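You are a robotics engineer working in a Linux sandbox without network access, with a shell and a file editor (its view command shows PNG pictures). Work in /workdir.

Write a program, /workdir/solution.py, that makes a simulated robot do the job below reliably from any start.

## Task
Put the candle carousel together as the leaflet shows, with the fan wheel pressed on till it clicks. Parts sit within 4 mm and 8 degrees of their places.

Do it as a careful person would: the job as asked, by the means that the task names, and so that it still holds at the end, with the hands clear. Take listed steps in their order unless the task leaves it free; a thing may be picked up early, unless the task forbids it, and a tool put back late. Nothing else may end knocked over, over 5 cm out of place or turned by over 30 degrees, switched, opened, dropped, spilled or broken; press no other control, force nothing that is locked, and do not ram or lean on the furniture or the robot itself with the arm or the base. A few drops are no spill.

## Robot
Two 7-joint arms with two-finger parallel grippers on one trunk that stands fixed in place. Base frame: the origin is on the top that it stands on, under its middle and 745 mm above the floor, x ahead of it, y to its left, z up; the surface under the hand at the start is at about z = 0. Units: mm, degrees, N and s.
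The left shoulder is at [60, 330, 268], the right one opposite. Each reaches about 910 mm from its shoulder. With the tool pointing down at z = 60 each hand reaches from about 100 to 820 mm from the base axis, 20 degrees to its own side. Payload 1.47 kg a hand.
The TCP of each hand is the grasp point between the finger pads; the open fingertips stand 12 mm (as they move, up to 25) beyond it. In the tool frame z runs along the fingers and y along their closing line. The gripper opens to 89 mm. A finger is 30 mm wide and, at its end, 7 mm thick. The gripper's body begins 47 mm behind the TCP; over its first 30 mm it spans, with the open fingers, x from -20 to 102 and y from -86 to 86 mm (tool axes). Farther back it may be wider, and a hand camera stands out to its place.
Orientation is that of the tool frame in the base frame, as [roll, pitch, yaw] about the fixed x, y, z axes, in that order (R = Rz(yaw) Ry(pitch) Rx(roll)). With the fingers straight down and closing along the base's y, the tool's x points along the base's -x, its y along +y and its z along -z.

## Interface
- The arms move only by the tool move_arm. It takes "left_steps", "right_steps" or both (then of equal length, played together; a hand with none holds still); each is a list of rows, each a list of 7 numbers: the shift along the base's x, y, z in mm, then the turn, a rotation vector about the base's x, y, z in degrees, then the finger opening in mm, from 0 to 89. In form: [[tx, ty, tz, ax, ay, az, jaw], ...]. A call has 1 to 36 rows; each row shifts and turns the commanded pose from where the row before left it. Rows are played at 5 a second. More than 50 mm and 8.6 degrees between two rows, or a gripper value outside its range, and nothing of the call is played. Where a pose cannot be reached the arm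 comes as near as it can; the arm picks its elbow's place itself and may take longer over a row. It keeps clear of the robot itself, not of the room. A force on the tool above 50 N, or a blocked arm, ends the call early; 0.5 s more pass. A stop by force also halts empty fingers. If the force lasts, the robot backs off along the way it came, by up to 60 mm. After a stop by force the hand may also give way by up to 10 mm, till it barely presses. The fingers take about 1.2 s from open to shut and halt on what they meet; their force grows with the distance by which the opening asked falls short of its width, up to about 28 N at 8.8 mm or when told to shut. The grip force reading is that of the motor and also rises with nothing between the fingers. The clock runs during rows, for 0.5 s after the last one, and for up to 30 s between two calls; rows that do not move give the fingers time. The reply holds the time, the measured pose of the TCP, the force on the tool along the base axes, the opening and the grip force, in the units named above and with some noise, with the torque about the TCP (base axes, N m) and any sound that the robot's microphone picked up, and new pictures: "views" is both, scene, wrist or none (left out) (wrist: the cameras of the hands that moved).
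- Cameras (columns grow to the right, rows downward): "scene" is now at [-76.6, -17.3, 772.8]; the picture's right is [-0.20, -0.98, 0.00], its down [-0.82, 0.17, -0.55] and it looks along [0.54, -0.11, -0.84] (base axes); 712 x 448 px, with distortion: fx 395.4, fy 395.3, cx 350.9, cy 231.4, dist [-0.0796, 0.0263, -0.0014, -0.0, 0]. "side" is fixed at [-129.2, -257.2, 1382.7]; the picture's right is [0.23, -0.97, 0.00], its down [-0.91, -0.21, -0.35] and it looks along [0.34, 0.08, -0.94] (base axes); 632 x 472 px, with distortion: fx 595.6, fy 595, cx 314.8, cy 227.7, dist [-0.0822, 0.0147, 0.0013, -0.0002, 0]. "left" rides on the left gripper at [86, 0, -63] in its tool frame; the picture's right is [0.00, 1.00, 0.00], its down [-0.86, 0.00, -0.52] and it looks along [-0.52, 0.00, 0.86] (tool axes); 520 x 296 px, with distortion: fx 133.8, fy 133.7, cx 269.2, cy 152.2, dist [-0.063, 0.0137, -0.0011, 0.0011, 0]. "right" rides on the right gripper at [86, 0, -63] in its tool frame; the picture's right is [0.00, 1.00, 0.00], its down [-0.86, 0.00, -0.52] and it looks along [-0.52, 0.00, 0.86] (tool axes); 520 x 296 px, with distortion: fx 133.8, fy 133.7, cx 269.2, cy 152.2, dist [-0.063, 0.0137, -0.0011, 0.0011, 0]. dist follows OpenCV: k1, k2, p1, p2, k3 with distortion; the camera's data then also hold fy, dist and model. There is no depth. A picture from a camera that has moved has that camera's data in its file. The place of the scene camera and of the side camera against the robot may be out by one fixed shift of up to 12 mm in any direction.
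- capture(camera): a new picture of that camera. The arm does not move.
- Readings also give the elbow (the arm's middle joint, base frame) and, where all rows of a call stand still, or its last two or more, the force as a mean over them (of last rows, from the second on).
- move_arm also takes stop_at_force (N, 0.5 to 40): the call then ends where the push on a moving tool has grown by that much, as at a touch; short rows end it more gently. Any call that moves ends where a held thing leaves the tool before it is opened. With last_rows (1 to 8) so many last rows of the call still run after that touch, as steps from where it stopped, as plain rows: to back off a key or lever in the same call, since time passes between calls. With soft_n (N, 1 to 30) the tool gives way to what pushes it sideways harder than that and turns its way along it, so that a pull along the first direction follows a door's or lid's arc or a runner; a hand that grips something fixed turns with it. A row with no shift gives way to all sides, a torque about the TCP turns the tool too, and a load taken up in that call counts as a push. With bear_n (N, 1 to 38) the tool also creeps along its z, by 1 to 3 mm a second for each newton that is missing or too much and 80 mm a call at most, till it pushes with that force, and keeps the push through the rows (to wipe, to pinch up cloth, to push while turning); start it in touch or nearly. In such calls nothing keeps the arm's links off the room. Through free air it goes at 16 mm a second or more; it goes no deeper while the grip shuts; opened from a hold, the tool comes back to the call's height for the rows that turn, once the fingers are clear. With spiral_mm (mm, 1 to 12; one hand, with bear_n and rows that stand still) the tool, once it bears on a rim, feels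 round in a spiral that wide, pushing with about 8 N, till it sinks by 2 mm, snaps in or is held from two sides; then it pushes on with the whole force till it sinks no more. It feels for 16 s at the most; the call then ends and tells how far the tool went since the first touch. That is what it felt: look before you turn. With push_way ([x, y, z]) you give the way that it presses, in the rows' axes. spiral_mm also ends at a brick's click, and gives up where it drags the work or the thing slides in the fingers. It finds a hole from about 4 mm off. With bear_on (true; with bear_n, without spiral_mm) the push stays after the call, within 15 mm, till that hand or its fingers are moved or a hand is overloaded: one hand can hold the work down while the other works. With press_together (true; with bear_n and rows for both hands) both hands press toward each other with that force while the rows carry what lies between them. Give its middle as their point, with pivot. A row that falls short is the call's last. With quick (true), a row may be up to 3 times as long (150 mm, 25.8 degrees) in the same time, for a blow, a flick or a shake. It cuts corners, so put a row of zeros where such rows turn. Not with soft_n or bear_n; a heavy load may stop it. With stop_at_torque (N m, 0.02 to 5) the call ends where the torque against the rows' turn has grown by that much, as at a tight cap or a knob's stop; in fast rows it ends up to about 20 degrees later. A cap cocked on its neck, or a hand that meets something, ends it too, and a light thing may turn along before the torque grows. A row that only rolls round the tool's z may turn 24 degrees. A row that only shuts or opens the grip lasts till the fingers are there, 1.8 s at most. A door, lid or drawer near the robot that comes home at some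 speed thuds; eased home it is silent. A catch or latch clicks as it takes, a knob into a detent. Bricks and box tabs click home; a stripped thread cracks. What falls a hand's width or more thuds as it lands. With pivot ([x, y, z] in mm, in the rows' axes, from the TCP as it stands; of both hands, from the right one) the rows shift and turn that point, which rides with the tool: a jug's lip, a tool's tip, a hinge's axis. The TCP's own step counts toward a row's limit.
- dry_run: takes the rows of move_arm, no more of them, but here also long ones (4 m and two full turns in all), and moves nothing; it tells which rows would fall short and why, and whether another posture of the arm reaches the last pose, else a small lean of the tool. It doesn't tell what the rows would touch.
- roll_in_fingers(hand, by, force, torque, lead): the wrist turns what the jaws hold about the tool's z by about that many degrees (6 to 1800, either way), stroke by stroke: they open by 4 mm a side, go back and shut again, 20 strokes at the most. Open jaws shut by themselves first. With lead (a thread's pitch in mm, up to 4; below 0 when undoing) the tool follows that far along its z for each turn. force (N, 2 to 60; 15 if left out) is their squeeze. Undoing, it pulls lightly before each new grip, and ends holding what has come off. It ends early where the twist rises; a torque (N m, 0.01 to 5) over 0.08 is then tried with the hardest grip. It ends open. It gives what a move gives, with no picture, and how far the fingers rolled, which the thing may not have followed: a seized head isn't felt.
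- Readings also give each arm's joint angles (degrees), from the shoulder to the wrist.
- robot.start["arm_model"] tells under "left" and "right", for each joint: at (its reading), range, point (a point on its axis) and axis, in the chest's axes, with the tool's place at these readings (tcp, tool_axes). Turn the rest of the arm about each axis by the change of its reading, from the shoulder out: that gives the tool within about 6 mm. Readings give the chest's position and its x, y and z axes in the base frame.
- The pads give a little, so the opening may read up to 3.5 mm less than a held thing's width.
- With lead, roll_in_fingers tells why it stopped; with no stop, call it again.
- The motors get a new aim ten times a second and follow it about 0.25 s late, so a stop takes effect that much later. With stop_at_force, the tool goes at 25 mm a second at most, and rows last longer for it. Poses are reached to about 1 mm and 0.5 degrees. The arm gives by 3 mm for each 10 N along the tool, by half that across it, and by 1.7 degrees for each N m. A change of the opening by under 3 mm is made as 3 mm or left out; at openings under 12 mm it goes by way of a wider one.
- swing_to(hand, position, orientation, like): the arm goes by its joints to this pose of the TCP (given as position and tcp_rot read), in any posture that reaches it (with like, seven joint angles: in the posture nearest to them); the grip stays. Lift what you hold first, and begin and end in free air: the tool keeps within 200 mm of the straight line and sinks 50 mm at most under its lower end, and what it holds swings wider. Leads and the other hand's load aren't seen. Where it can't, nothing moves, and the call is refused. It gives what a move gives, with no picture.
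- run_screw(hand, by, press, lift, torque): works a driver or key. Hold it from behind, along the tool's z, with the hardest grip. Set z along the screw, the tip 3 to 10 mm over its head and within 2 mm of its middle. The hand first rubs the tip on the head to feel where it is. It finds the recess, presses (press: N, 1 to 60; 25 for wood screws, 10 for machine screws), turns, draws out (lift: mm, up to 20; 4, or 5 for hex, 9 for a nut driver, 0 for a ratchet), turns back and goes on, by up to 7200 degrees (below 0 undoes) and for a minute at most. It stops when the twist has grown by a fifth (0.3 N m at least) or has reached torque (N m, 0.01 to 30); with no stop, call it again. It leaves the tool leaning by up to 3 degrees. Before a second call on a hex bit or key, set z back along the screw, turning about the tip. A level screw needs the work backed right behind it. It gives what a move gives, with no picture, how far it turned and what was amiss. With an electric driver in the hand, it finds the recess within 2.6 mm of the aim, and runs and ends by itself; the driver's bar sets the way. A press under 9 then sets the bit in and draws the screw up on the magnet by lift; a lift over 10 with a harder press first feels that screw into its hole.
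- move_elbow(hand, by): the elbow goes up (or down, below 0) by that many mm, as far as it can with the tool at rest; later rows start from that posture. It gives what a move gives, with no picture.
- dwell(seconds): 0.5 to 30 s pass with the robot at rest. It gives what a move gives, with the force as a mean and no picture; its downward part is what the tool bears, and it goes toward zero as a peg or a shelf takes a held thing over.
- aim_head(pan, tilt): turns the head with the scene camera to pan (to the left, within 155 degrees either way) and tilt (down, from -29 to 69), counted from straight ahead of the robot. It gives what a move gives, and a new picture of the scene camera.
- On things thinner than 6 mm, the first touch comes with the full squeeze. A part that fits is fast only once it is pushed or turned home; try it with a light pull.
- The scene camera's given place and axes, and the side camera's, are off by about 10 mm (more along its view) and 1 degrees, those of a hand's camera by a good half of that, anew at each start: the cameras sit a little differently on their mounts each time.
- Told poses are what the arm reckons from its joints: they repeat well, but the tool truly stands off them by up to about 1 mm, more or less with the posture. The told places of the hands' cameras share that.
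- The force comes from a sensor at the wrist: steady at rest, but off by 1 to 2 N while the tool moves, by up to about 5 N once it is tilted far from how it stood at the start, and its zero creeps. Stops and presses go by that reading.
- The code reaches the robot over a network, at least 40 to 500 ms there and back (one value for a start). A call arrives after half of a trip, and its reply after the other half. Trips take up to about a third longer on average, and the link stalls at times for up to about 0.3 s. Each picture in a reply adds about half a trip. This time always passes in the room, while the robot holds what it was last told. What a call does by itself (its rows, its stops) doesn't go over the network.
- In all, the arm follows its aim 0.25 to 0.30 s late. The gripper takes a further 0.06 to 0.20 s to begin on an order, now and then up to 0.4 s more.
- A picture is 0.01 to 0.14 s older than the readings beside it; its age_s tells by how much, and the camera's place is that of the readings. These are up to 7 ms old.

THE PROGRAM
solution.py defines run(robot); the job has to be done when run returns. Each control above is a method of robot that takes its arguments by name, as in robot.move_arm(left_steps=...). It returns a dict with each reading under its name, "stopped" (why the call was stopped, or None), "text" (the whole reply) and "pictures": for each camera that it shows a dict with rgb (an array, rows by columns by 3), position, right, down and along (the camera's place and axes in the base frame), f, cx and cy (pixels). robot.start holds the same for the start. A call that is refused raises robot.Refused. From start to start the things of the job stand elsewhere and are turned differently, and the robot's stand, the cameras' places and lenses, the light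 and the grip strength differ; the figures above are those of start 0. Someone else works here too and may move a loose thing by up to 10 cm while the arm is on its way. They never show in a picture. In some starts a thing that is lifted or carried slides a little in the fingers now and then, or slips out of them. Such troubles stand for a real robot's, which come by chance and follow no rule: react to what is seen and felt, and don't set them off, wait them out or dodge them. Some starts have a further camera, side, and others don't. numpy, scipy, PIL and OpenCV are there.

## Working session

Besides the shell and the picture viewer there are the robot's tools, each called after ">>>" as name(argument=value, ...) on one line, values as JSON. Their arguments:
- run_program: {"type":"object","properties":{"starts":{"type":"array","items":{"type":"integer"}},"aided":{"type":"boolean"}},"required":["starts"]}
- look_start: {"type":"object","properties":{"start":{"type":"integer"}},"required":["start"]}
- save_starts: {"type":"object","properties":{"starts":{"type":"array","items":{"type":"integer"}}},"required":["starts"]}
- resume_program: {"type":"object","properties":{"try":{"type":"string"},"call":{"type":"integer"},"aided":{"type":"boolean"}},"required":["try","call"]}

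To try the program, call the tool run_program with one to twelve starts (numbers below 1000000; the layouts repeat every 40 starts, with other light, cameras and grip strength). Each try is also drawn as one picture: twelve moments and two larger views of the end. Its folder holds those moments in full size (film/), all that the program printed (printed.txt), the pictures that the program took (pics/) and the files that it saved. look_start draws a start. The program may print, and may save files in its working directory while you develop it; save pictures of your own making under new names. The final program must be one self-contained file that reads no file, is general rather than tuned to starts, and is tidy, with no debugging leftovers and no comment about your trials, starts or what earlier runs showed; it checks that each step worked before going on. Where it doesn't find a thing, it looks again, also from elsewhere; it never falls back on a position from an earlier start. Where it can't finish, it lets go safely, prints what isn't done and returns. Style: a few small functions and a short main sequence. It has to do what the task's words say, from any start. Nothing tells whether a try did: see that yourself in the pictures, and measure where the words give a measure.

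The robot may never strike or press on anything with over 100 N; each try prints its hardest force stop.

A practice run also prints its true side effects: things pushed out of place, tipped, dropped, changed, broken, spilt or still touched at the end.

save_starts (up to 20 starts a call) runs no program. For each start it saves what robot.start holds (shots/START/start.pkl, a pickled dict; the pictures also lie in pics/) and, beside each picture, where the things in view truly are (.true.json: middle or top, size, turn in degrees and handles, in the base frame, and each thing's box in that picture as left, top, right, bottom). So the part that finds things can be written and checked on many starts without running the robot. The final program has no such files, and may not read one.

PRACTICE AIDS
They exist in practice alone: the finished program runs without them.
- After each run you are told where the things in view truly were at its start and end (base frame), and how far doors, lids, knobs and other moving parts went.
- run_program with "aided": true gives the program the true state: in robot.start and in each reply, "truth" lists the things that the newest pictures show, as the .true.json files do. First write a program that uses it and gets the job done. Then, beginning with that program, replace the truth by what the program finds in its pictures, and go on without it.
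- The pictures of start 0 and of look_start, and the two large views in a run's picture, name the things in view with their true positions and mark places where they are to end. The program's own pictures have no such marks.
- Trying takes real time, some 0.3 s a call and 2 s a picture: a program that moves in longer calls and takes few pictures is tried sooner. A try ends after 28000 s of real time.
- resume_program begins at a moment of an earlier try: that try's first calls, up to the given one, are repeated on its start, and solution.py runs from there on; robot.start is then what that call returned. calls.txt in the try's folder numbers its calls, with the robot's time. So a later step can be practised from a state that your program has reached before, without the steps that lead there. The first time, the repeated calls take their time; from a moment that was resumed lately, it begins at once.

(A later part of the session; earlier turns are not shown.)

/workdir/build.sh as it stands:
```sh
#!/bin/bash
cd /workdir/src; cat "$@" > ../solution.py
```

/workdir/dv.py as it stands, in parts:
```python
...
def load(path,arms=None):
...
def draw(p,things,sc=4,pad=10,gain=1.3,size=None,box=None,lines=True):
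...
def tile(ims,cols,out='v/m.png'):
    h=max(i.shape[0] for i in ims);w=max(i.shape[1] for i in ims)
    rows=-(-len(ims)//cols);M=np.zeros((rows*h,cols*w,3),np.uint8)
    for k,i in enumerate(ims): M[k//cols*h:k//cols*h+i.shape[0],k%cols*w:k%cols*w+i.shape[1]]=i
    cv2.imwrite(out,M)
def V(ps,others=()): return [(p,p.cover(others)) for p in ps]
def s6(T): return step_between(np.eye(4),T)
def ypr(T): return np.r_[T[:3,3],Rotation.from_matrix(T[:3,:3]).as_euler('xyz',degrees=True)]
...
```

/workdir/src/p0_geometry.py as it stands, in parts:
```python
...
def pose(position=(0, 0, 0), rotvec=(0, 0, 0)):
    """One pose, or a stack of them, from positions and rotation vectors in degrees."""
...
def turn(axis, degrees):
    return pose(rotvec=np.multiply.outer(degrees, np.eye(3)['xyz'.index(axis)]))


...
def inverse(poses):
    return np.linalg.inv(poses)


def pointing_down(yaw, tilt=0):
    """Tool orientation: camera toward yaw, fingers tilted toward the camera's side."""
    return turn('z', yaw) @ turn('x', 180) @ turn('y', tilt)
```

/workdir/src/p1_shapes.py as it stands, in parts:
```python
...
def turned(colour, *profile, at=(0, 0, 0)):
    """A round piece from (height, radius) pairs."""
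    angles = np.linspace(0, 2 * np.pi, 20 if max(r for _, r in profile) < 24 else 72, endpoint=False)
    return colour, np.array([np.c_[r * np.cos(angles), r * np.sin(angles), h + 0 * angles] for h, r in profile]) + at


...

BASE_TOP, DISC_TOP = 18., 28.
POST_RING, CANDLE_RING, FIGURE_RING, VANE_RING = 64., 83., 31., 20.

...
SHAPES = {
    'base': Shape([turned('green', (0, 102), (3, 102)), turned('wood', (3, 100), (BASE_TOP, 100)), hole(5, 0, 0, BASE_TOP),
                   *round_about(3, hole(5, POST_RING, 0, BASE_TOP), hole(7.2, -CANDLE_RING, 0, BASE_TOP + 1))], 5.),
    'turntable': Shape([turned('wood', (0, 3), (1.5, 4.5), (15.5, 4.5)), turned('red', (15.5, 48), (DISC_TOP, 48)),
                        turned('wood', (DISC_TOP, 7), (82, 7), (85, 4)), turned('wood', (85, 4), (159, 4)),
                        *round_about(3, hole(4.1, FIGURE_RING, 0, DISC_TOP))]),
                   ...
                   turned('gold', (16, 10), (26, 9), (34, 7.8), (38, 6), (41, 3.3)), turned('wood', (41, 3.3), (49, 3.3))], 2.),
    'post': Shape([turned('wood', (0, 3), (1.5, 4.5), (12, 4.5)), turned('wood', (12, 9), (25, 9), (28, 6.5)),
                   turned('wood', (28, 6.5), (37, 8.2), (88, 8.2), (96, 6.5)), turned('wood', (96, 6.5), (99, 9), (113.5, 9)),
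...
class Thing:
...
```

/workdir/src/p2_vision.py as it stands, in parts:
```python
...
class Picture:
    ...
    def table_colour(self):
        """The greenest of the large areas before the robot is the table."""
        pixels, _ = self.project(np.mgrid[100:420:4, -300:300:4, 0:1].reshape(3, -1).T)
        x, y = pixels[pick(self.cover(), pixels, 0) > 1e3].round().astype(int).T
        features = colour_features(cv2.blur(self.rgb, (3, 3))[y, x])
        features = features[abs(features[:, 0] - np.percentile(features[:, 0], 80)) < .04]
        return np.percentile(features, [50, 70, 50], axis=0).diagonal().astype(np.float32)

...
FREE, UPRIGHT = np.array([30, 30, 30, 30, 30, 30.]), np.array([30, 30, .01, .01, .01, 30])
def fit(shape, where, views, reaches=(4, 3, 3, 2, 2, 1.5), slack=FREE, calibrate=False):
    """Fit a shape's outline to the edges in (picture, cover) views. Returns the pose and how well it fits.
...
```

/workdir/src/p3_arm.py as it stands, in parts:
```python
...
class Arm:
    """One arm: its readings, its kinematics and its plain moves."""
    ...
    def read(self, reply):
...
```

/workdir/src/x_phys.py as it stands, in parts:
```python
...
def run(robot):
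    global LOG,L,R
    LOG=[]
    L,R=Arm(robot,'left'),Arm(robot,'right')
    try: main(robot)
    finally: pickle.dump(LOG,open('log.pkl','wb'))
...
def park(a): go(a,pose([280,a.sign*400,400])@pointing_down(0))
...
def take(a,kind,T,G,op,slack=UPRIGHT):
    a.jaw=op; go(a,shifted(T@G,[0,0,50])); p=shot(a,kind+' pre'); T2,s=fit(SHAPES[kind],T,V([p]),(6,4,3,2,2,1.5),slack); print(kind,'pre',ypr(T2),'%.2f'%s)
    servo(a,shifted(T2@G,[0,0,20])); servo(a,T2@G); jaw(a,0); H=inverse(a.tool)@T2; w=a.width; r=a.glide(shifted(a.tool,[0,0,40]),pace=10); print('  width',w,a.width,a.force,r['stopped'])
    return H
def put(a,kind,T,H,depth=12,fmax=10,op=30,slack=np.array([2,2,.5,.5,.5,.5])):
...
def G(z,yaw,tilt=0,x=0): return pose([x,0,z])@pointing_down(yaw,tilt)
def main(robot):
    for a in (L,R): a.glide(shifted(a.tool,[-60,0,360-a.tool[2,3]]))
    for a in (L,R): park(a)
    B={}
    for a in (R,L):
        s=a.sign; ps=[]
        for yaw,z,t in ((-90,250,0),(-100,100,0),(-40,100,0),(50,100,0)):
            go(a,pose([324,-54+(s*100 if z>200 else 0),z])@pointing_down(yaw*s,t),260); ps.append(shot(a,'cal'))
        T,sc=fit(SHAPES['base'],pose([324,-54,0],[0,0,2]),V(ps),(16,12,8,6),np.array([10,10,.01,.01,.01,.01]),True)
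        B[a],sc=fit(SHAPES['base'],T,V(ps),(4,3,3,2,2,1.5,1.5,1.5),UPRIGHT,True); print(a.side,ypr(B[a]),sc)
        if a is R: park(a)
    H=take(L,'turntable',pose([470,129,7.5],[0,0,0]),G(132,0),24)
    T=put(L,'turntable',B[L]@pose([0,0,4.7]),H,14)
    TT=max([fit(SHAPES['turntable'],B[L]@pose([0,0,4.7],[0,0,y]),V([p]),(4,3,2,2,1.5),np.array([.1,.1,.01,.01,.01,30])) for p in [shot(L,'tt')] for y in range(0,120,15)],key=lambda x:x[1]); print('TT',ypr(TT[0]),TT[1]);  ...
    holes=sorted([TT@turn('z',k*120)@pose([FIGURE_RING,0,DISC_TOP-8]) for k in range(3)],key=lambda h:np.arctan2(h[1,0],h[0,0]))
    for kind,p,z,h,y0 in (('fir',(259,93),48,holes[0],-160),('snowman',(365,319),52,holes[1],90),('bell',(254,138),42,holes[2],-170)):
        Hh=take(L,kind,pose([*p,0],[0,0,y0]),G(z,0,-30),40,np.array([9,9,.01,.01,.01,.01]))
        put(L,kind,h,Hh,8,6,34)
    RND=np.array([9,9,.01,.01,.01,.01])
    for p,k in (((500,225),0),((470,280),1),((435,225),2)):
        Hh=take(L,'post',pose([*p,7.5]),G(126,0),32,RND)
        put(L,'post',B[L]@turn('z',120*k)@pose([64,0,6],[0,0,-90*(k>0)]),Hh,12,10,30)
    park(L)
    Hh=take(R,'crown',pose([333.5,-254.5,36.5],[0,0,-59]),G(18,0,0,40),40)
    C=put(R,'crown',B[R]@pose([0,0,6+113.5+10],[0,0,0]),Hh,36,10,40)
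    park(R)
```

>>> run_program(starts=[0], aided=true)

```text
start 0: the program ran to its end; ended at 585 s after 358 calls; force stops 0; side effects: none; picture: runs/010_start0/film.png
truly, at the start (base frame, mm): carousel base middle [324.0, -53.0, 9.0], turned -88.0 degrees; red turntable middle [470.0, 130.0, 87.0], turned -90.0 degrees; wooden fir middle [259.0, 93.0, 31.0], turned -85.0 degrees; wooden snowman middle [365.0, 319.0, 28.0], turned -110.0 degrees; wooden bell middle [254.0, 138.0, 25.0], turned -90.0 degrees; turned post middle [500.0, 225.0, 71.0], turned -90.0 degrees; red candle middle [368.0, 105.0, 41.0], turned -90.0 degrees; turned post middle [470.0, 280.0, 71.0], turned -90.0 degrees; red candle middle [368.0, 165.0, 41.0], turned -90.0 degrees; turned post middle [435.0, 225.0, 71.0], turned -90.0 degrees; red candle middle [368.0, 225.0, 41.0], turned -90.0 degrees; green crown piece middle [340.0, -242.0, 31.0], turned -29.0 degrees; fan vane middle [397.0, -528.0, 9.0], turned -81.0 degrees; fan vane middle [340.0, -391.0, 29.0], turned 91.0 degrees; fan vane middle [384.0, -390.0, 29.0], turned 91.0 degrees; fan vane middle [608.0, -436.0, 9.0], turned -36.0 degrees
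truly, at the end (base frame, mm): carousel base middle [324.0, -54.0, 9.0], turned -88.0 degrees; red turntable middle [324.0, -54.0, 84.0], turned -88.0 degrees; wooden fir middle [340.0, -80.0, 56.0], turned 18.0 degrees; wooden snowman middle [339.0, -27.0, 53.0], turned -135.0 degrees; wooden bell middle [294.0, -55.0, 49.0], turned -103.0 degrees; turned post middle [388.0, -51.0, 68.0], turned -88.0 degrees; red candle middle [368.0, 105.0, 41.0], turned -90.0 degrees; turned post middle [290.0, 1.0, 68.0], turned -58.0 degrees; red candle middle [368.0, 165.0, 41.0], turned -90.0 degrees; turned post middle [294.0, -110.0, 68.0], turned 62.0 degrees; red candle middle [368.0, 225.0, 41.0], turned -90.0 degrees; green crown piece middle [317.0, -41.0, 123.0], turned 32.0 degrees; fan vane middle [397.0, -528.0, 9.0], turned -81.0 degrees; fan vane middle [340.0, -391.0, 29.0], turned 91.0 degrees; fan vane middle [384.0, -390.0, 29.0], turned 91.0 degrees; fan vane middle [608.0, -436.0, 9.0], turned -36.0 degrees
.3] []
  end [340.  -82.9  23.    0.1  -0.1 -61.1]
  after [340.  -81.4  24.1   0.4  -0.3 -61.3] 0.42
snowman pre [365.4 317.4   0.    0.    0.   90. ] 0.47
  width 21.3 21.3 [ 0.3  0.6 -0.1] None
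  inhand [ 1.5 -2.1  0.2 -0.   0.1 -0. ] 0.42
    [1.9 0.1 1.3] [0.1 2.  6.5] []
  end [342.4 -28.3  26.   -0.2  -0.1  58.7]
  after [341.4 -29.2  24.3  -0.5  -0.2  58.7] 0.36
bell pre [ 255.   136.7    0.     0.    -0.  -170. ] 0.36
  width 19.6 19.6 [0.2 0.4 0.1] None
  inhand [ 0.5 -2.3 -0.  -0.1  0.   0. ] 0.34
    [-0.3 -0.5 -0.4] [-0.8  0.8  4.4] []
    [-0.5 -0.6 -0.6] [-1.2  0.6  5.8] []
    [-0.6 -1.  -0.8] [-2.9  1.9  9.1] []
  end [292.8 -55.3  23.9   0.1   0.3 178.8]
  after [293.5 -56.6  25.7   0.    0.4 178.7] 0.39
post pre [500.5 223.7   7.5   0.   -0.    0. ] 0.36
  width 17.8 17.8 [ 0.1  0.1 -0.4] None
  inhand [-0.  -1.4  0.   0.3 -0.  -0. ] 0.27
    [ 0.3 -0.2  8.3] [-0.1 -1.   0.3] []
    [ 0.3  0.1 -1.4] [-0.6 -0.8  2.4] []
    [ 0.5  0.1 -1.4] [-0.5 -0.2  4.7] []
    [ 0.4 -0.  -1.5] [-0.6  0.8  7.6] []
    [ 0.6 -0.2 -1.5] [-0.8  1.4  9.4] []
    [ 1.6 -1.3 -1.5] [-1.4  1.9 13.6] []
  end [389.8 -54.5   4.5  -0.1  -0.    1.7]
  after [388.1 -52.6   5.5   0.5   0.4   1.7] 0.30
post pre [470.  278.4   7.5   0.    0.   -0. ] 0.40
  width 17.8 17.8 [ 0.  -0.1 -0.3] None
  inhand [ 0.4 -1.8  0.1  0.2  0.1  0. ] 0.38
    [ 0.3 -0.6 -0.9] [-0.3  0.2  2.9] []
    [ 0.4 -0.7 -0.9] [-0.8  1.   5.3] []
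    [ 0.6 -1.  -0.9] [-1.3  1.5  7.2] []
    [ 0.8 -1.1 -0.9] [-1.1  1.6 10.1] []
  end [290.9  -2.3   5.1  -0.2   0.3  31.4]
  after [290.3  -1.    5.6  -0.1   0.6  31.8] 0.39
post pre [434.6 223.7   7.5   0.    0.    0. ] 0.37
  width 17.8 17.8 [ 0.2  0.4 -0.7] None
  inhand [-0.4 -1.1  0.  -0.1 -0.   0. ] 0.21
    [0.4 0.2 6.9] [ 0.2  1.1 -0.4] []
    [ 0.6  0.1 -1.1] [ 0.1 -0.3  2. ] []
    [ 0.6 -0.1 -1.1] [-0.2  0.6  4.4] []
    [ 0.9 -0.6 -1.3] [-0.2  1.1  7.8] []
    [ 0.9 -0.5 -1.4] [-0.4  0.8  9.1] []
    [ 1.5 -1.6 -1.2] [-0.5  1.3 12. ] []
  end [ 295.4 -113.8    4.8    0.3    0.2  151.3]
  after [ 293.9 -111.6    6.1   -0.1    0.1  151.7] 0.34
crown pre [ 334.1 -254.7   36.5    0.     0.   -59.3] 0.67
  width 24.1 24.1 [ 0.   0.4 -0.6] None
  inhand [-0.4 -0.8  0.1 -0.  -0.  -0.2] 0.50
    [ 0.4 -0.1 -1.3] [-0.3  0.2  3.3] []
    [ 0.8  0.9 -1.3] [-1.  -0.6  6.4] []
    [ 1.   1.1 -1.3] [-1.2 -1.   9.7] []
    [ 1.5  1.6 -1.2] [-1.5 -1.2 11.2] []
  end [325.8 -52.4 128.1  -0.   -0.2   1.6]
  after [324.8 -53.2 128.1   0.1   0.3   1.7] 0.51
```

```bash
cd /workdir; head -30 runs/010_start0/printed.txt
```

```text
right [324.2 -54.   -0.    0.   -0.    1.6] 0.7149952097166029
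left [324.2 -54.9   0.    0.   -0.    1.7] 0.693194380826445
turntable pre [470.7 128.7   7.5   0.    0.    2. ] 0.38
  width 8.0 8.0 [-0.1  0.2 -0.7] None
  inhand [-0.4 -1.  -0.3  0.  -0.   0. ] 0.37
    [-0.5  0.2 -0.1] [0.  0.8 3.1] []
    [-0.3  0.  -0.1] [-0.4  1.1  5. ] []
    [ 0.  -0.4  0.1] [-1.4  2.2  8.6] []
    [-0.1 -0.2  0.1] [-1.1  1.9  9.8] []
    [ 0.4 -0.8  0.1] [-1.9  2.9 13.8] []
  end [325.6 -55.6   4.8   0.   -0.4   1.6]
  after [322.4 -55.1   3.5   0.1   0.8   1.8] 0.41
TT [324.2 -55.    4.7   0.   -0.   58.8] 0.4393771632447471
fir pre [ 259.3   91.6    0.    -0.     0.  -160. ] 0.42
  width 22.0 22.0 [ 0.  -0.1  0.3] None
  inhand [ 0.1 -0.2  0.   0.  -0.  -0. ] 0.35
    [ 0.7  0.  -1.4] [-0.8  0.7  3.6] []
    [ 0.8 -0.5 -1.6] [-0.1 -0.1  5.5] []
    [ 0.8 -0.7 -1.7] [-0.4  0.4  7.3] []
  end [340.  -82.9  23.    0.1  -0.1 -61.1]
  after [340.  -81.4  24.1   0.4  -0.3 -61.3] 0.42
snowman pre [365.4 317.4   0.    0.    0.   90. ] 0.47
  width 21.3 21.3 [ 0.3  0.6 -0.1] None
  inhand [ 1.5 -2.1  0.2 -0.   0.1 -0. ] 0.42
    [1.9 0.1 1.3] [0.1 2.  6.5] []
  end [342.4 -28.3  26.   -0.2  -0.1  58.7]
  after [341.4 -29.2  24.3  -0.5  -0.2  58.7] 0.36
bell pre [ 255.   136.7    0.     0.    -0.  -170. ] 0.36
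  width 19.6 19.6 [0.2 0.4 0.1] None
  inhand [ 0.5 -2.3 -0.  -0.1  0.   0. ] 0.34
```

View /workdir/runs/010_start0/film.png

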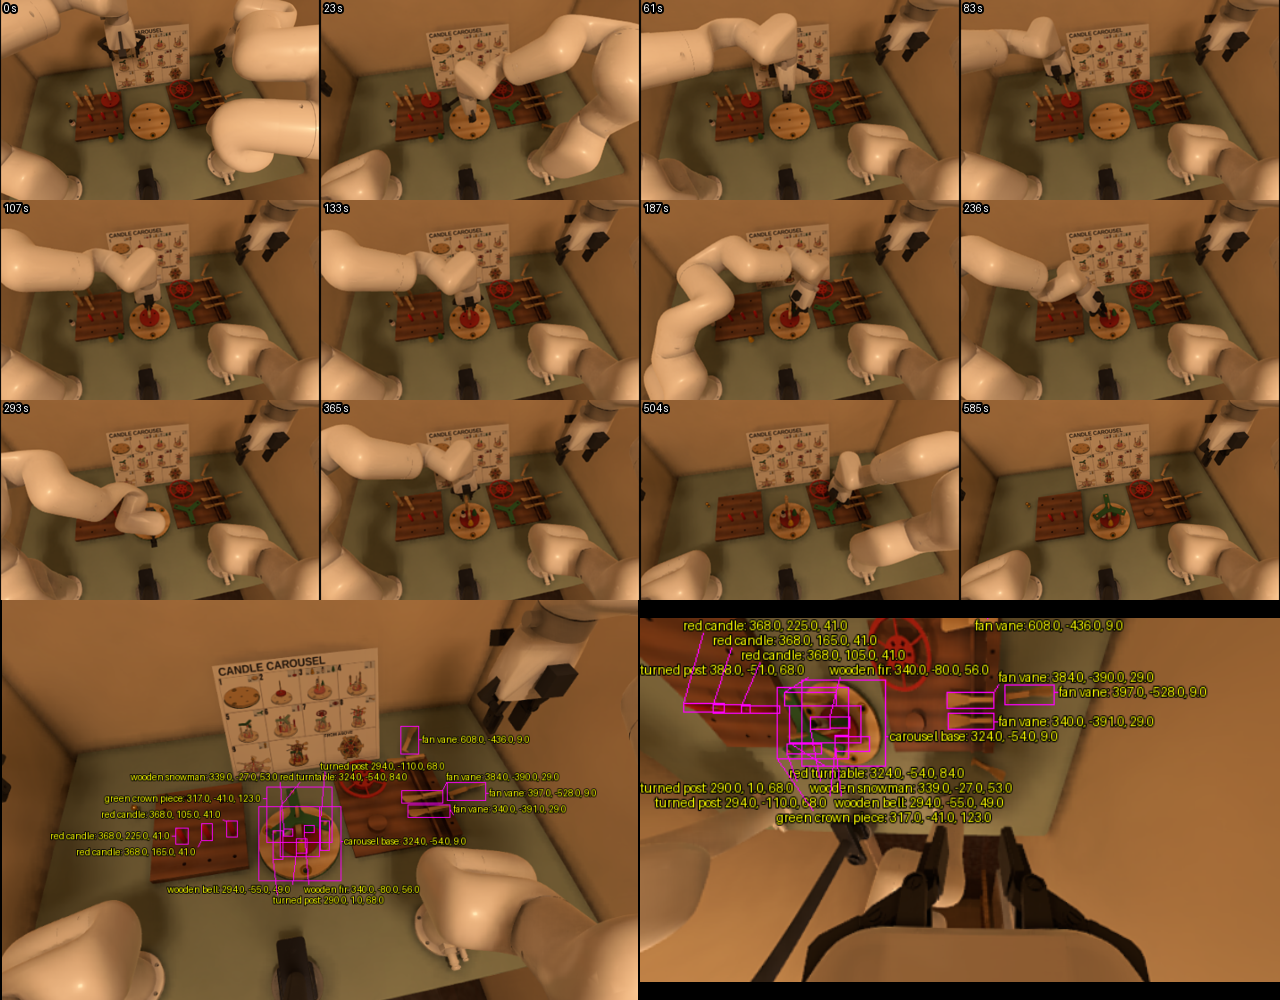

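```bash
cd /workdir; python - <<'E'
s=open('src/p1_shapes.py').read()
s=s.replace("BASE_TOP, DISC_TOP = 18., 28.","BASE_TOP, DISC_TOP = 18., 28.5").replace("64., 83., 31., 20.","64., 83., 30.5, 20.")
s=s.replace("(1.5, 4.5), (12, 4.5)), turned('wood', (12, 9)","(1.5, 4.5), (13.5, 4.5)), turned('wood', (13.5, 9)")
open('src/p1_shapes.py','w').write(s)
E
cat > t.py <<'E'
from dv import *
arms,P=load('runs/010_start0/log.pkl')
for side in arms:
    ps=[p for p in P if p.arm.side==side and p.tag=='cal']
    T,sc=fit(SHAPES['base'],pose([324,-54,0],[0,0,2]),V(ps),(16,12,8,6),np.array([10,10,.01,.01,.01,.01]),True)
    T,sc=fit(SHAPES['base'],T,V(ps),(4,3,3,2,2,1.5,1.5,1.5),UPRIGHT,True); print(ypr(T),s6(arms[side].mount_error))
ims=[]
for p in P:
    if 'hover' in p.tag:
        k=p.tag.split()[0]; z,t={'turntable':(132,0),'fir':(48,-30),'snowman':(52,-30),'bell':(42,-30),'post':(126,0),'crown':(18,0)}[k]
        T=p.e['tool']@inverse(pose([40*(k=='crown'),0,z])@pointing_down(0,t))
        ims.append(draw(p,[Thing(k,T)],sc=4,box=[[215,90],[325,230]],pad=0))
tile(ims,4)
E
python t.py
```

```text
[324.22 -54.93   0.     0.    -0.     1.72] [-0.52  2.06 11.43 -0.64  0.2   0.05]
[324.23 -53.98  -0.     0.    -0.     1.62] [ -1.02   0.67 -10.73  -0.54  -0.19  -0.73]
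```

View /workdir/v/m.png

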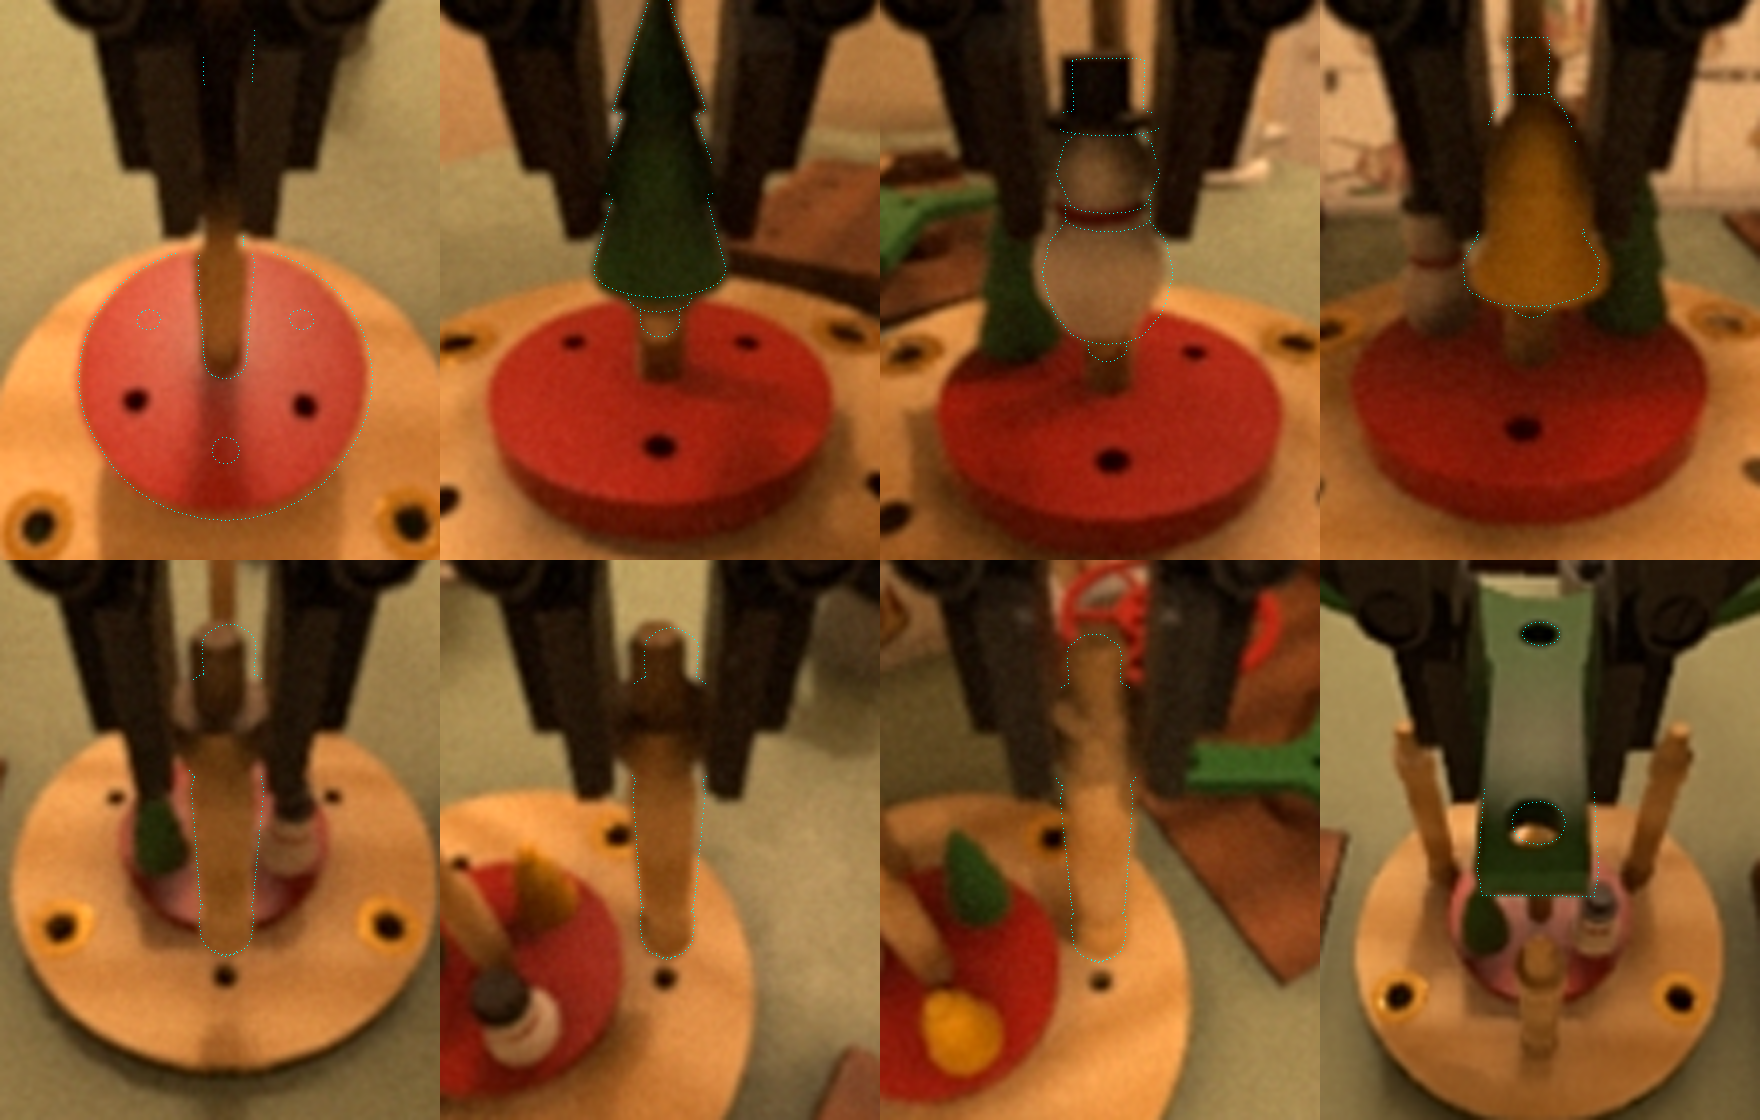

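```bash
cd /workdir; tail -2 runs/010_start0/calls.txt; python - <<'E'
s=open('src/x_phys.py').read()
a=s.index("def main(")
s=s[:a]+'''def main(robot):
    L.mount_error=pose([-0.52,1.0,11.43],[-0.64,0.2,0.05]); R.mount_error=pose([-1.02,0.67,-10.73],[-0.54,-0.19,-0.73])
    L.table_colour=np.float32(%s); R.table_colour=np.float32(%s)
    B=pose([324.2,-54.3,0],[0,0,1.7]); RND=np.array([9,9,.01,.01,.01,.01])
    for p,k in (((368,105),0),((368,165),1),((368,225),2)):
        Hh=take(L,'candle',pose([*p,4],[0,0,180-20 if 0 else -150]),G(70,0,-20),30,RND)
        put(L,'candle',B@turn('z',60+120*k)@pose([83,0,4]),Hh,15,8,26)
    park(L)
    Hh=take(R,'wheel',pose([463.7,-247.9,45.2],[0,0,30.8+60]),G(6,0),76)
    W=put(R,'wheel',B@pose([0,0,165],[0,0,90]),Hh,22,30,76)
    park(R)
'''
import sys; sys.path.insert(0,'.')
from dv import *
arms,P=load('runs/010_start0/log.pkl')
s=s%(arms['left'].table_colour.tolist(),arms['right'].table_colour.tolist())
s=s.replace("    L,R=Arm(robot","    if 'arm_model' not in robot.start: print('no model'); robot.start['arm_model']=pickle.load(open('/workdir/shots/0/start.pkl','rb'))['arm_model']\n    L,R=Arm(robot")
open('src/x_phys2.py','w').write(s)
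E
./build.sh p0_geometry.py p1_shapes.py p2_vision.py p3_arm.py x_phys2.py
```

```text
357 583.2 s swing_to
358 584.3 s move_armTraceback (most recent call last):
  File "<stdin>", line 18, in <module>
TypeError: must be real number, not list
cat: x_phys2.py: No such file or directory
```

>>> resume_program(try="010_start0", call=358, aided=true)

```text
start 0: the program crashed; ended at 585 s after 0 calls; force stops 0; side effects: none; picture: runs/011_start0/film.png
truly, at the start (base frame, mm): carousel base middle [324.0, -53.0, 9.0], turned -88.0 degrees; red turntable middle [470.0, 130.0, 87.0], turned -90.0 degrees; wooden fir middle [259.0, 93.0, 31.0], turned -85.0 degrees; wooden snowman middle [365.0, 319.0, 28.0], turned -110.0 degrees; wooden bell middle [254.0, 138.0, 25.0], turned -90.0 degrees; turned post middle [500.0, 225.0, 71.0], turned -90.0 degrees; red candle middle [368.0, 105.0, 41.0], turned -90.0 degrees; turned post middle [470.0, 280.0, 71.0], turned -90.0 degrees; red candle middle [368.0, 165.0, 41.0], turned -90.0 degrees; turned post middle [435.0, 225.0, 71.0], turned -90.0 degrees; red candle middle [368.0, 225.0, 41.0], turned -90.0 degrees; green crown piece middle [340.0, -242.0, 31.0], turned -29.0 degrees; fan vane middle [397.0, -528.0, 9.0], turned -81.0 degrees; fan vane middle [340.0, -391.0, 29.0], turned 91.0 degrees; fan vane middle [384.0, -390.0, 29.0], turned 91.0 degrees; fan vane middle [608.0, -436.0, 9.0], turned -36.0 degrees
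truly, at the end (base frame, mm): carousel base middle [324.0, -54.0, 9.0], turned -88.0 degrees; red turntable middle [324.0, -54.0, 84.0], turned -88.0 degrees; wooden fir middle [340.0, -80.0, 56.0], turned 18.0 degrees; wooden snowman middle [339.0, -27.0, 53.0], turned -135.0 degrees; wooden bell middle [294.0, -55.0, 49.0], turned -103.0 degrees; turned post middle [388.0, -51.0, 68.0], turned -88.0 degrees; red candle middle [368.0, 105.0, 41.0], turned -90.0 degrees; turned post middle [290.0, 1.0, 68.0], turned -58.0 degrees; red candle middle [368.0, 165.0, 41.0], turned -90.0 degrees; turned post middle [294.0, -110.0, 68.0], turned 62.0 degrees; red candle middle [368.0, 225.0, 41.0], turned -90.0 degrees; green crown piece middle [317.0, -41.0, 123.0], turned 32.0 degrees; fan vane middle [397.0, -528.0, 9.0], turned -81.0 degrees; fan vane middle [340.0, -391.0, 29.0], turned 91.0 degrees; fan vane middle [384.0, -390.0, 29.0], turned 91.0 degrees; fan vane middle [608.0, -436.0, 9.0], turned -36.0 degrees
Traceback (most recent call last):
KeyError: 'run'
```

```bash
cd /workdir; python - <<'E'
s=open('src/x_phys.py').read()
a=s.index("def main(")
s=s[:a]+'''def main(robot):
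    L.mount_error=pose([-0.52,1.0,11.43],[-0.64,0.2,0.05]); R.mount_error=pose([-1.02,0.67,-10.73],[-0.54,-0.19,-0.73])
    L.table_colour=np.float32(TCL); R.table_colour=np.float32(TCR)
    B=pose([324.2,-54.3,0],[0,0,1.7]); RND=np.array([9,9,.01,.01,.01,.01])
    for p,k in (((368,105),0),((368,165),1),((368,225),2)):
        Hh=take(L,'candle',pose([*p,4],[0,0,-150]),G(70,0,-20),30,RND)
        put(L,'candle',B@turn('z',60+120*k)@pose([83,0,4]),Hh,15,8,26)
    park(L)
    Hh=take(R,'wheel',pose([463.7,-247.9,45.2],[0,0,30.8+60]),G(6,0),76)
    W=put(R,'wheel',B@pose([0,0,165],[0,0,90]),Hh,22,30,76)
    park(R)
'''
import sys; sys.path.insert(0,'.')
from dv import *
arms,P=load('runs/010_start0/log.pkl')
s=s.replace('TCL',str(arms['left'].table_colour.tolist())).replace('TCR',str(arms['right'].table_colour.tolist()))
s=s.replace("    L,R=Arm(robot","    if 'arm_model' not in robot.start: print('no model'); robot.start['arm_model']=pickle.load(open('/workdir/shots/0/start.pkl','rb'))['arm_model']\n    L,R=Arm(robot")
open('src/x_phys2.py','w').write(s)
E
./build.sh p0_geometry.py p1_shapes.py p2_vision.py p3_arm.py x_phys2.py && python -c "import solution; print(solution.run)"
```

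```text
<function run at 0x7efefbec8900>
```

>>> resume_program(try="010_start0", call=358, aided=true)

```text
start 0: the program ran to its end; ended at 881 s after 183 calls; force stops 1, the hardest at 55 N; side effects: none; picture: runs/012_start0/film.png
truly, at the start (base frame, mm): carousel base middle [324.0, -53.0, 9.0], turned -88.0 degrees; red turntable middle [470.0, 130.0, 87.0], turned -90.0 degrees; wooden fir middle [259.0, 93.0, 31.0], turned -85.0 degrees; wooden snowman middle [365.0, 319.0, 28.0], turned -110.0 degrees; wooden bell middle [254.0, 138.0, 25.0], turned -90.0 degrees; turned post middle [500.0, 225.0, 71.0], turned -90.0 degrees; red candle middle [368.0, 105.0, 41.0], turned -90.0 degrees; turned post middle [470.0, 280.0, 71.0], turned -90.0 degrees; red candle middle [368.0, 165.0, 41.0], turned -90.0 degrees; turned post middle [435.0, 225.0, 71.0], turned -90.0 degrees; red candle middle [368.0, 225.0, 41.0], turned -90.0 degrees; green crown piece middle [340.0, -242.0, 31.0], turned -29.0 degrees; fan vane middle [397.0, -528.0, 9.0], turned -81.0 degrees; fan vane middle [340.0, -391.0, 29.0], turned 91.0 degrees; fan vane middle [384.0, -390.0, 29.0], turned 91.0 degrees; fan vane middle [608.0, -436.0, 9.0], turned -36.0 degrees
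truly, at the end (base frame, mm): carousel base middle [324.0, -54.0, 9.0], turned -88.0 degrees; red turntable middle [324.0, -54.0, 84.0], turned -88.0 degrees; wooden fir middle [341.0, -80.0, 56.0], turned 18.0 degrees; wooden snowman middle [339.0, -27.0, 53.0], turned -136.0 degrees; wooden bell middle [294.0, -55.0, 49.0], turned -103.0 degrees; turned post middle [388.0, -52.0, 68.0], turned -88.0 degrees; red candle middle [364.0, 19.0, 41.0], turned 121.0 degrees; turned post middle [291.0, 1.0, 68.0], turned -59.0 degrees; red candle middle [241.0, -56.0, 41.0], turned -119.0 degrees; turned post middle [294.0, -110.0, 68.0], turned 61.0 degrees; red candle middle [368.0, -125.0, 41.0], turned 2.0 degrees; green crown piece middle [317.0, -42.0, 123.0], turned 32.0 degrees; fan vane middle [397.0, -528.0, 9.0], turned -81.0 degrees; fan vane middle [340.0, -391.0, 29.0], turned 91.0 degrees; fan vane middle [384.0, -390.0, 29.0], turned 91.0 degrees; fan vane middle [608.0, -436.0, 9.0], turned -36.0 degrees
candle pre [ 367.3  102.7    4.     0.     0.  -150. ] 0.43
  width 14.0 14.0 [-0.6  0.3  0.3] None
  inhand [ 0.7 -2.6 -0.1 -0.1  0.   0. ] 0.26
    [ 0.1 -0.3  9.8] [ 0.6  0.8 -0.1] []
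    [ 0.7 -0.2 -0.3] [-1.   0.9  5.1] []
    [ 1.  -0.4 -0.2] [-1.7  1.7  7.4] []
    [ 1.1 -0.5 -0.3] [-2.   2.5 11.1] []
  end [364.4  18.1   3.7   0.1   0.2  61.6]
  after [363.7  18.1   2.8   0.4   0.8  61.7] 0.33
candle pre [ 367.4  162.3    4.     0.     0.  -150. ] 0.43
  width 14.0 14.0 [-0.7 -0.2  0.2] None
  inhand [ 1.8 -0.9  0.  -0.  -0.1 -0. ] 0.27
    [-0.3 -0.8 10.4] [-0.1 -1.6  0.4] []
    [-0.  -0.4  8.8] [-0.6 -2.1  1.1] []
    [-0.1 -0.5  7.5] [-0.2 -0.9  0.4] []
    [-0.1 -0.5  5.8] [-0.6 -1.7  0.9] []
    [-0.1 -0.4  2.9] [-0.8 -1.9  0.5] []
    [-0.1 -0.7  0.9] [ 0.1 -1.2  0.1] []
    [-0.1 -0.6  0. ] [-0.7  1.7  5.4] []
    [-0.1 -0.6 -0.1] [-1.1  1.2  6.8] []
    [-0.1 -0.9 -0.1] [-1.7  2.5 11.2] []
  end [ 241.3  -57.7    3.9    0.     0.2 -178.1]
  after [ 241.8  -57.     3.    -0.2    0.8 -178.3] 0.34
candle pre [ 367.1  221.5    4.     0.     0.  -150. ] 0.43
  width 14.0 14.0 [-0.9 -0.6 -0.1] None
  inhand [-0.8 -0.2 -0.2  0.1 -0.   0. ] 0.29
    [ 0.5 -0.3 -0.3] [-0.9 -1.8  1.3] []
    [ 0.7 -0.4 -0.3] [-1.1 -0.5  4.3] []
    [ 1.  -0.6 -0.3] [-1.6  0.1  6.5] []
    [ 1.  -0.7 -0.4] [-1.5  1.   9.7] []
  end [ 369.  -125.6    3.6    0.1   -0.1  -58.2]
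  after [ 367.7 -124.1    3.     0.3    1.   -58.3] 0.36
wheel pre [ 464.1 -247.5   45.2   -0.     0.    90.7] 0.65
  width 22.0 0.0 [-0.1 -0.2 -0.1] None
  inhand [-0.2 -0.4  0.   0.1 -0.  -0. ] 0.06
    [-0.1 -0.3 -9.7] [0.2 0.3 1.7] []
    [ 0.4  0.1 -9.7] [ 0.3 -0.2  4. ] []
    [ 0.3  0.2 -9.7] [ 0.5 -0.6  7.1] []
    [ 0.6  0.6 -9.7] [ 0.2 -0.6  8.8] []
    [ 1.9  1.  -9.6] [ 0.2 -0.8 11.8] []
    [ 1.8  1.5 -9.6] [ 0.  -0.9 13.2] []
    [ 2.1  1.5 -9.5] [-0.1 -1.2 16.3] []
    [ 2.6  2.  -9.5] [-0.2 -1.  18.2] []
    [ 2.6  3.3 -9.7] [-0.2 -1.1 21.2] []
    [ 3.5  2.8 -9.6] [-0.5 -0.9 22.8] []
    [ 4.1  3.7 -9.6] [-0.5 -0.8 25.9] []
    [ 3.9  4.2 -9.6] [-0.2 -1.1 27.4] []
    [ 4.3  4.3 -9.6] [-0.8 -0.9 30.2] []
  end [329.  -49.5 155.2  -1.1  -1.2  92.1]
  after [323.7 -54.7 164.4  -0.1   1.3  94.1] 0.06
```

```bash
cd /workdir; cat > t.py <<'E'
from dv import *
arms,P=load('runs/012_start0/log.pkl')
arms['right'].mount_error=pose([-1.02,0.67,-10.73],[-0.54,-0.19,-0.73]); ims=[]
W=Thing('wheel',pose([464.1,-247.5,45.2],[0,0,90.7]))
for p in P:
    if 'wheel pre' in p.tag: ims+=[draw(p,[W],sc=4,box=[[170,60],[370,230]],pad=0,lines=l) for l in (0,1)]; print(ypr(p.e['tool']),p.e['width'])
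tile(ims,2)
E
python t.py; sed -n '105,135p' runs/012_start0/calls.txt; ls runs/012_start0/film
```

```text
[ 464.6 -247.4  101.7  180.     0.1   90.8] 75.9
105 181.3 s move_arm
106 182.8 s move_arm
107 184.3 s move_arm
108 185.8 s move_arm
109 187.3 s move_arm
110 188.7 s move_arm
111 190.0 s move_arm
112 191.9 s move_arm
113 193.3 s move_arm
114 194.8 s move_arm
115 196.1 s move_arm
116 198.4 s move_arm
117 201.7 s swing_to
118 203.8 s move_arm
119 205.1 s move_arm
120 206.4 s move_arm
121 207.5 s move_arm
122 208.9 s move_arm
123 210.0 s move_arm
124 212.0 s move_arm
125 213.3 s move_arm
126 215.1 s move_arm
127 217.3 s move_arm
128 220.4 s swing_to
129 223.3 s move_arm
130 224.6 s move_arm
131 226.0 s move_arm
132 227.2 s move_arm
133 228.7 s move_arm
134 230.2 s move_arm
135 231.8 s move_arm
00_583s.png
01_614s.png
02_614s.png
03_648s.png
04_683s.png
05_719s.png
06_719s.png
07_757s.png
08_798s.png
09_841s.png
10_841s.png
11_881s.png
```

View /workdir/v/m.png

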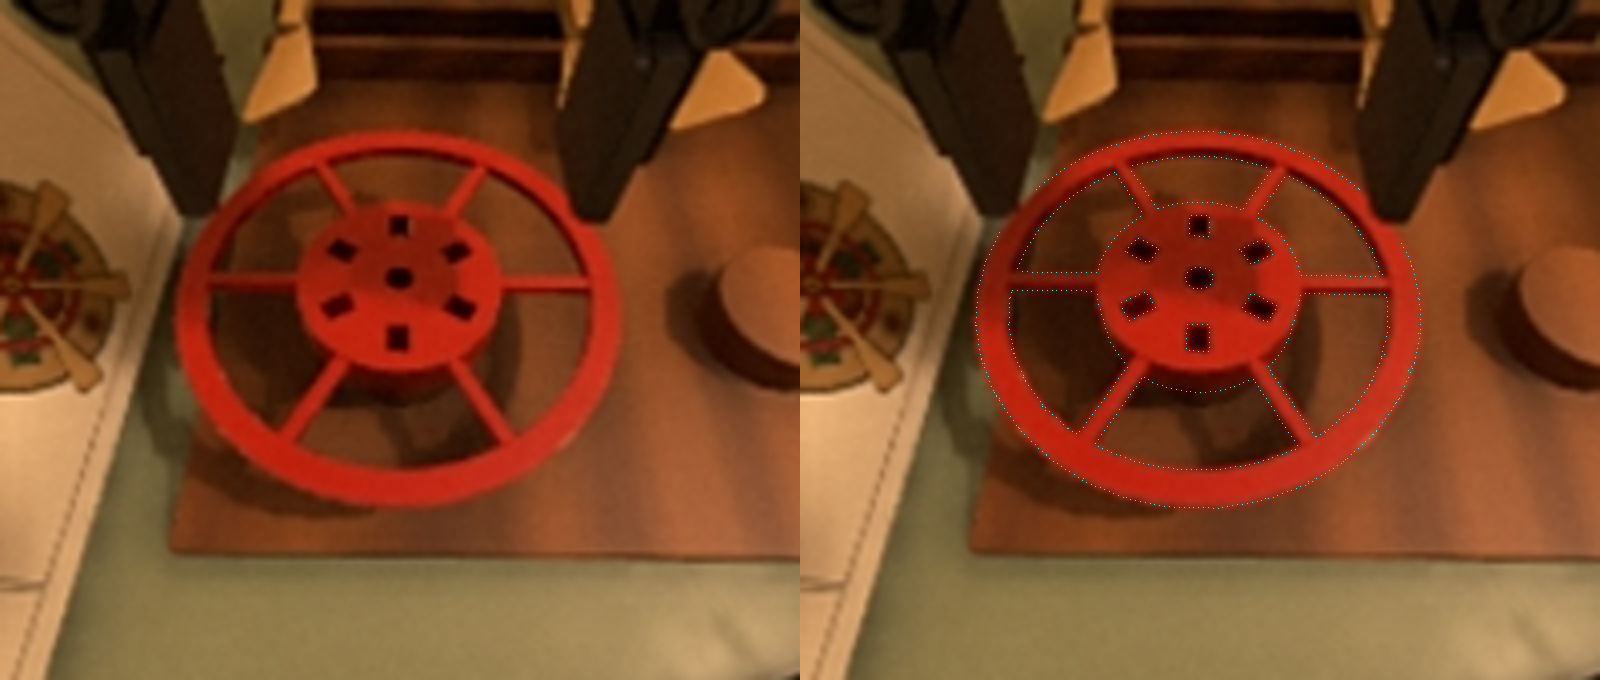

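View /workdir/runs/012_start0/film.png

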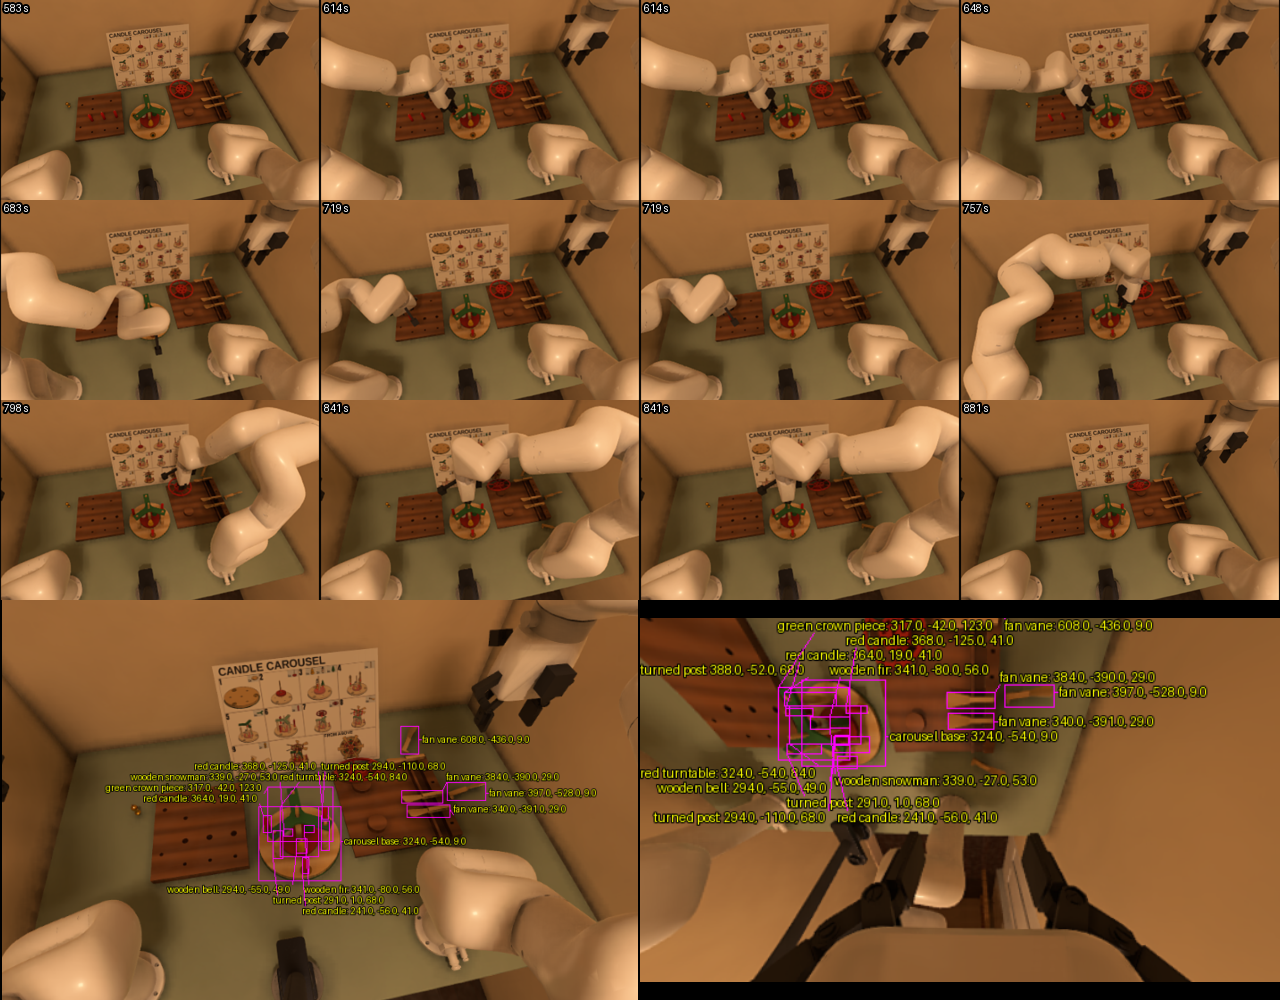

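```bash
cd /workdir; grep swing runs/012_start0/calls.txt | tr '\n' ';'; head -3 runs/012_start0/calls.txt; python - <<'E'
s=open('src/x_phys2.py').read()
a=s.index("    for p,k in (((368,105)")
s=s[:a]+'''    Hh=take(R,'wheel',pose([463.7,-247.9,45.2],[0,0,30.8+60]),G(6,30),76)
    W=put(R,'wheel',B@pose([0,0,165],[0,0,90]),Hh,22,30,76)
    park(R)
'''
open('src/x_phys2.py','w').write(s)
E
./build.sh p0_geometry.py p1_shapes.py p2_vision.py p3_arm.py x_phys2.py && python -c "import solution; print(solution.run)"
```

```text
3 6.1 s swing_to;5 11.4 s swing_to;7 14.6 s swing_to;11 20.5 s swing_to;15 28.9 s swing_to;19 36.7 s swing_to;23 45.5 s swing_to;25 49.2 s swing_to;29 55.3 s swing_to;33 63.6 s swing_to;37 71.6 s swing_to;41 79.9 s swing_to;52 96.6 s swing_to;82 144.7 s swing_to;93 163.2 s swing_to;117 201.7 s swing_to;128 220.4 s swing_to;149 257.3 s swing_to;160 274.8 s swing_to;184 313.7 s swing_to;195 330.2 s swing_to;223 373.1 s swing_to;234 390.7 s swing_to;261 432.1 s swing_to;272 451.0 s swing_to;300 495.4 s swing_to;302 499.3 s swing_to;313 516.4 s swing_to;357 583.2 s swing_to;359 587.0 s swing_to;370 607.0 s swing_to;399 655.1 s swing_to;410 672.3 s swing_to;438 715.3 s swing_to;449 734.5 s swing_to;478 780.9 s swing_to;480 785.1 s swing_to;491 804.2 s swing_to;540 879.5 s swing_to;1 1.2 s move_arm
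2 2.6 s move_arm
3 6.1 s swing_to
<function run at 0x7fd763700900>
```

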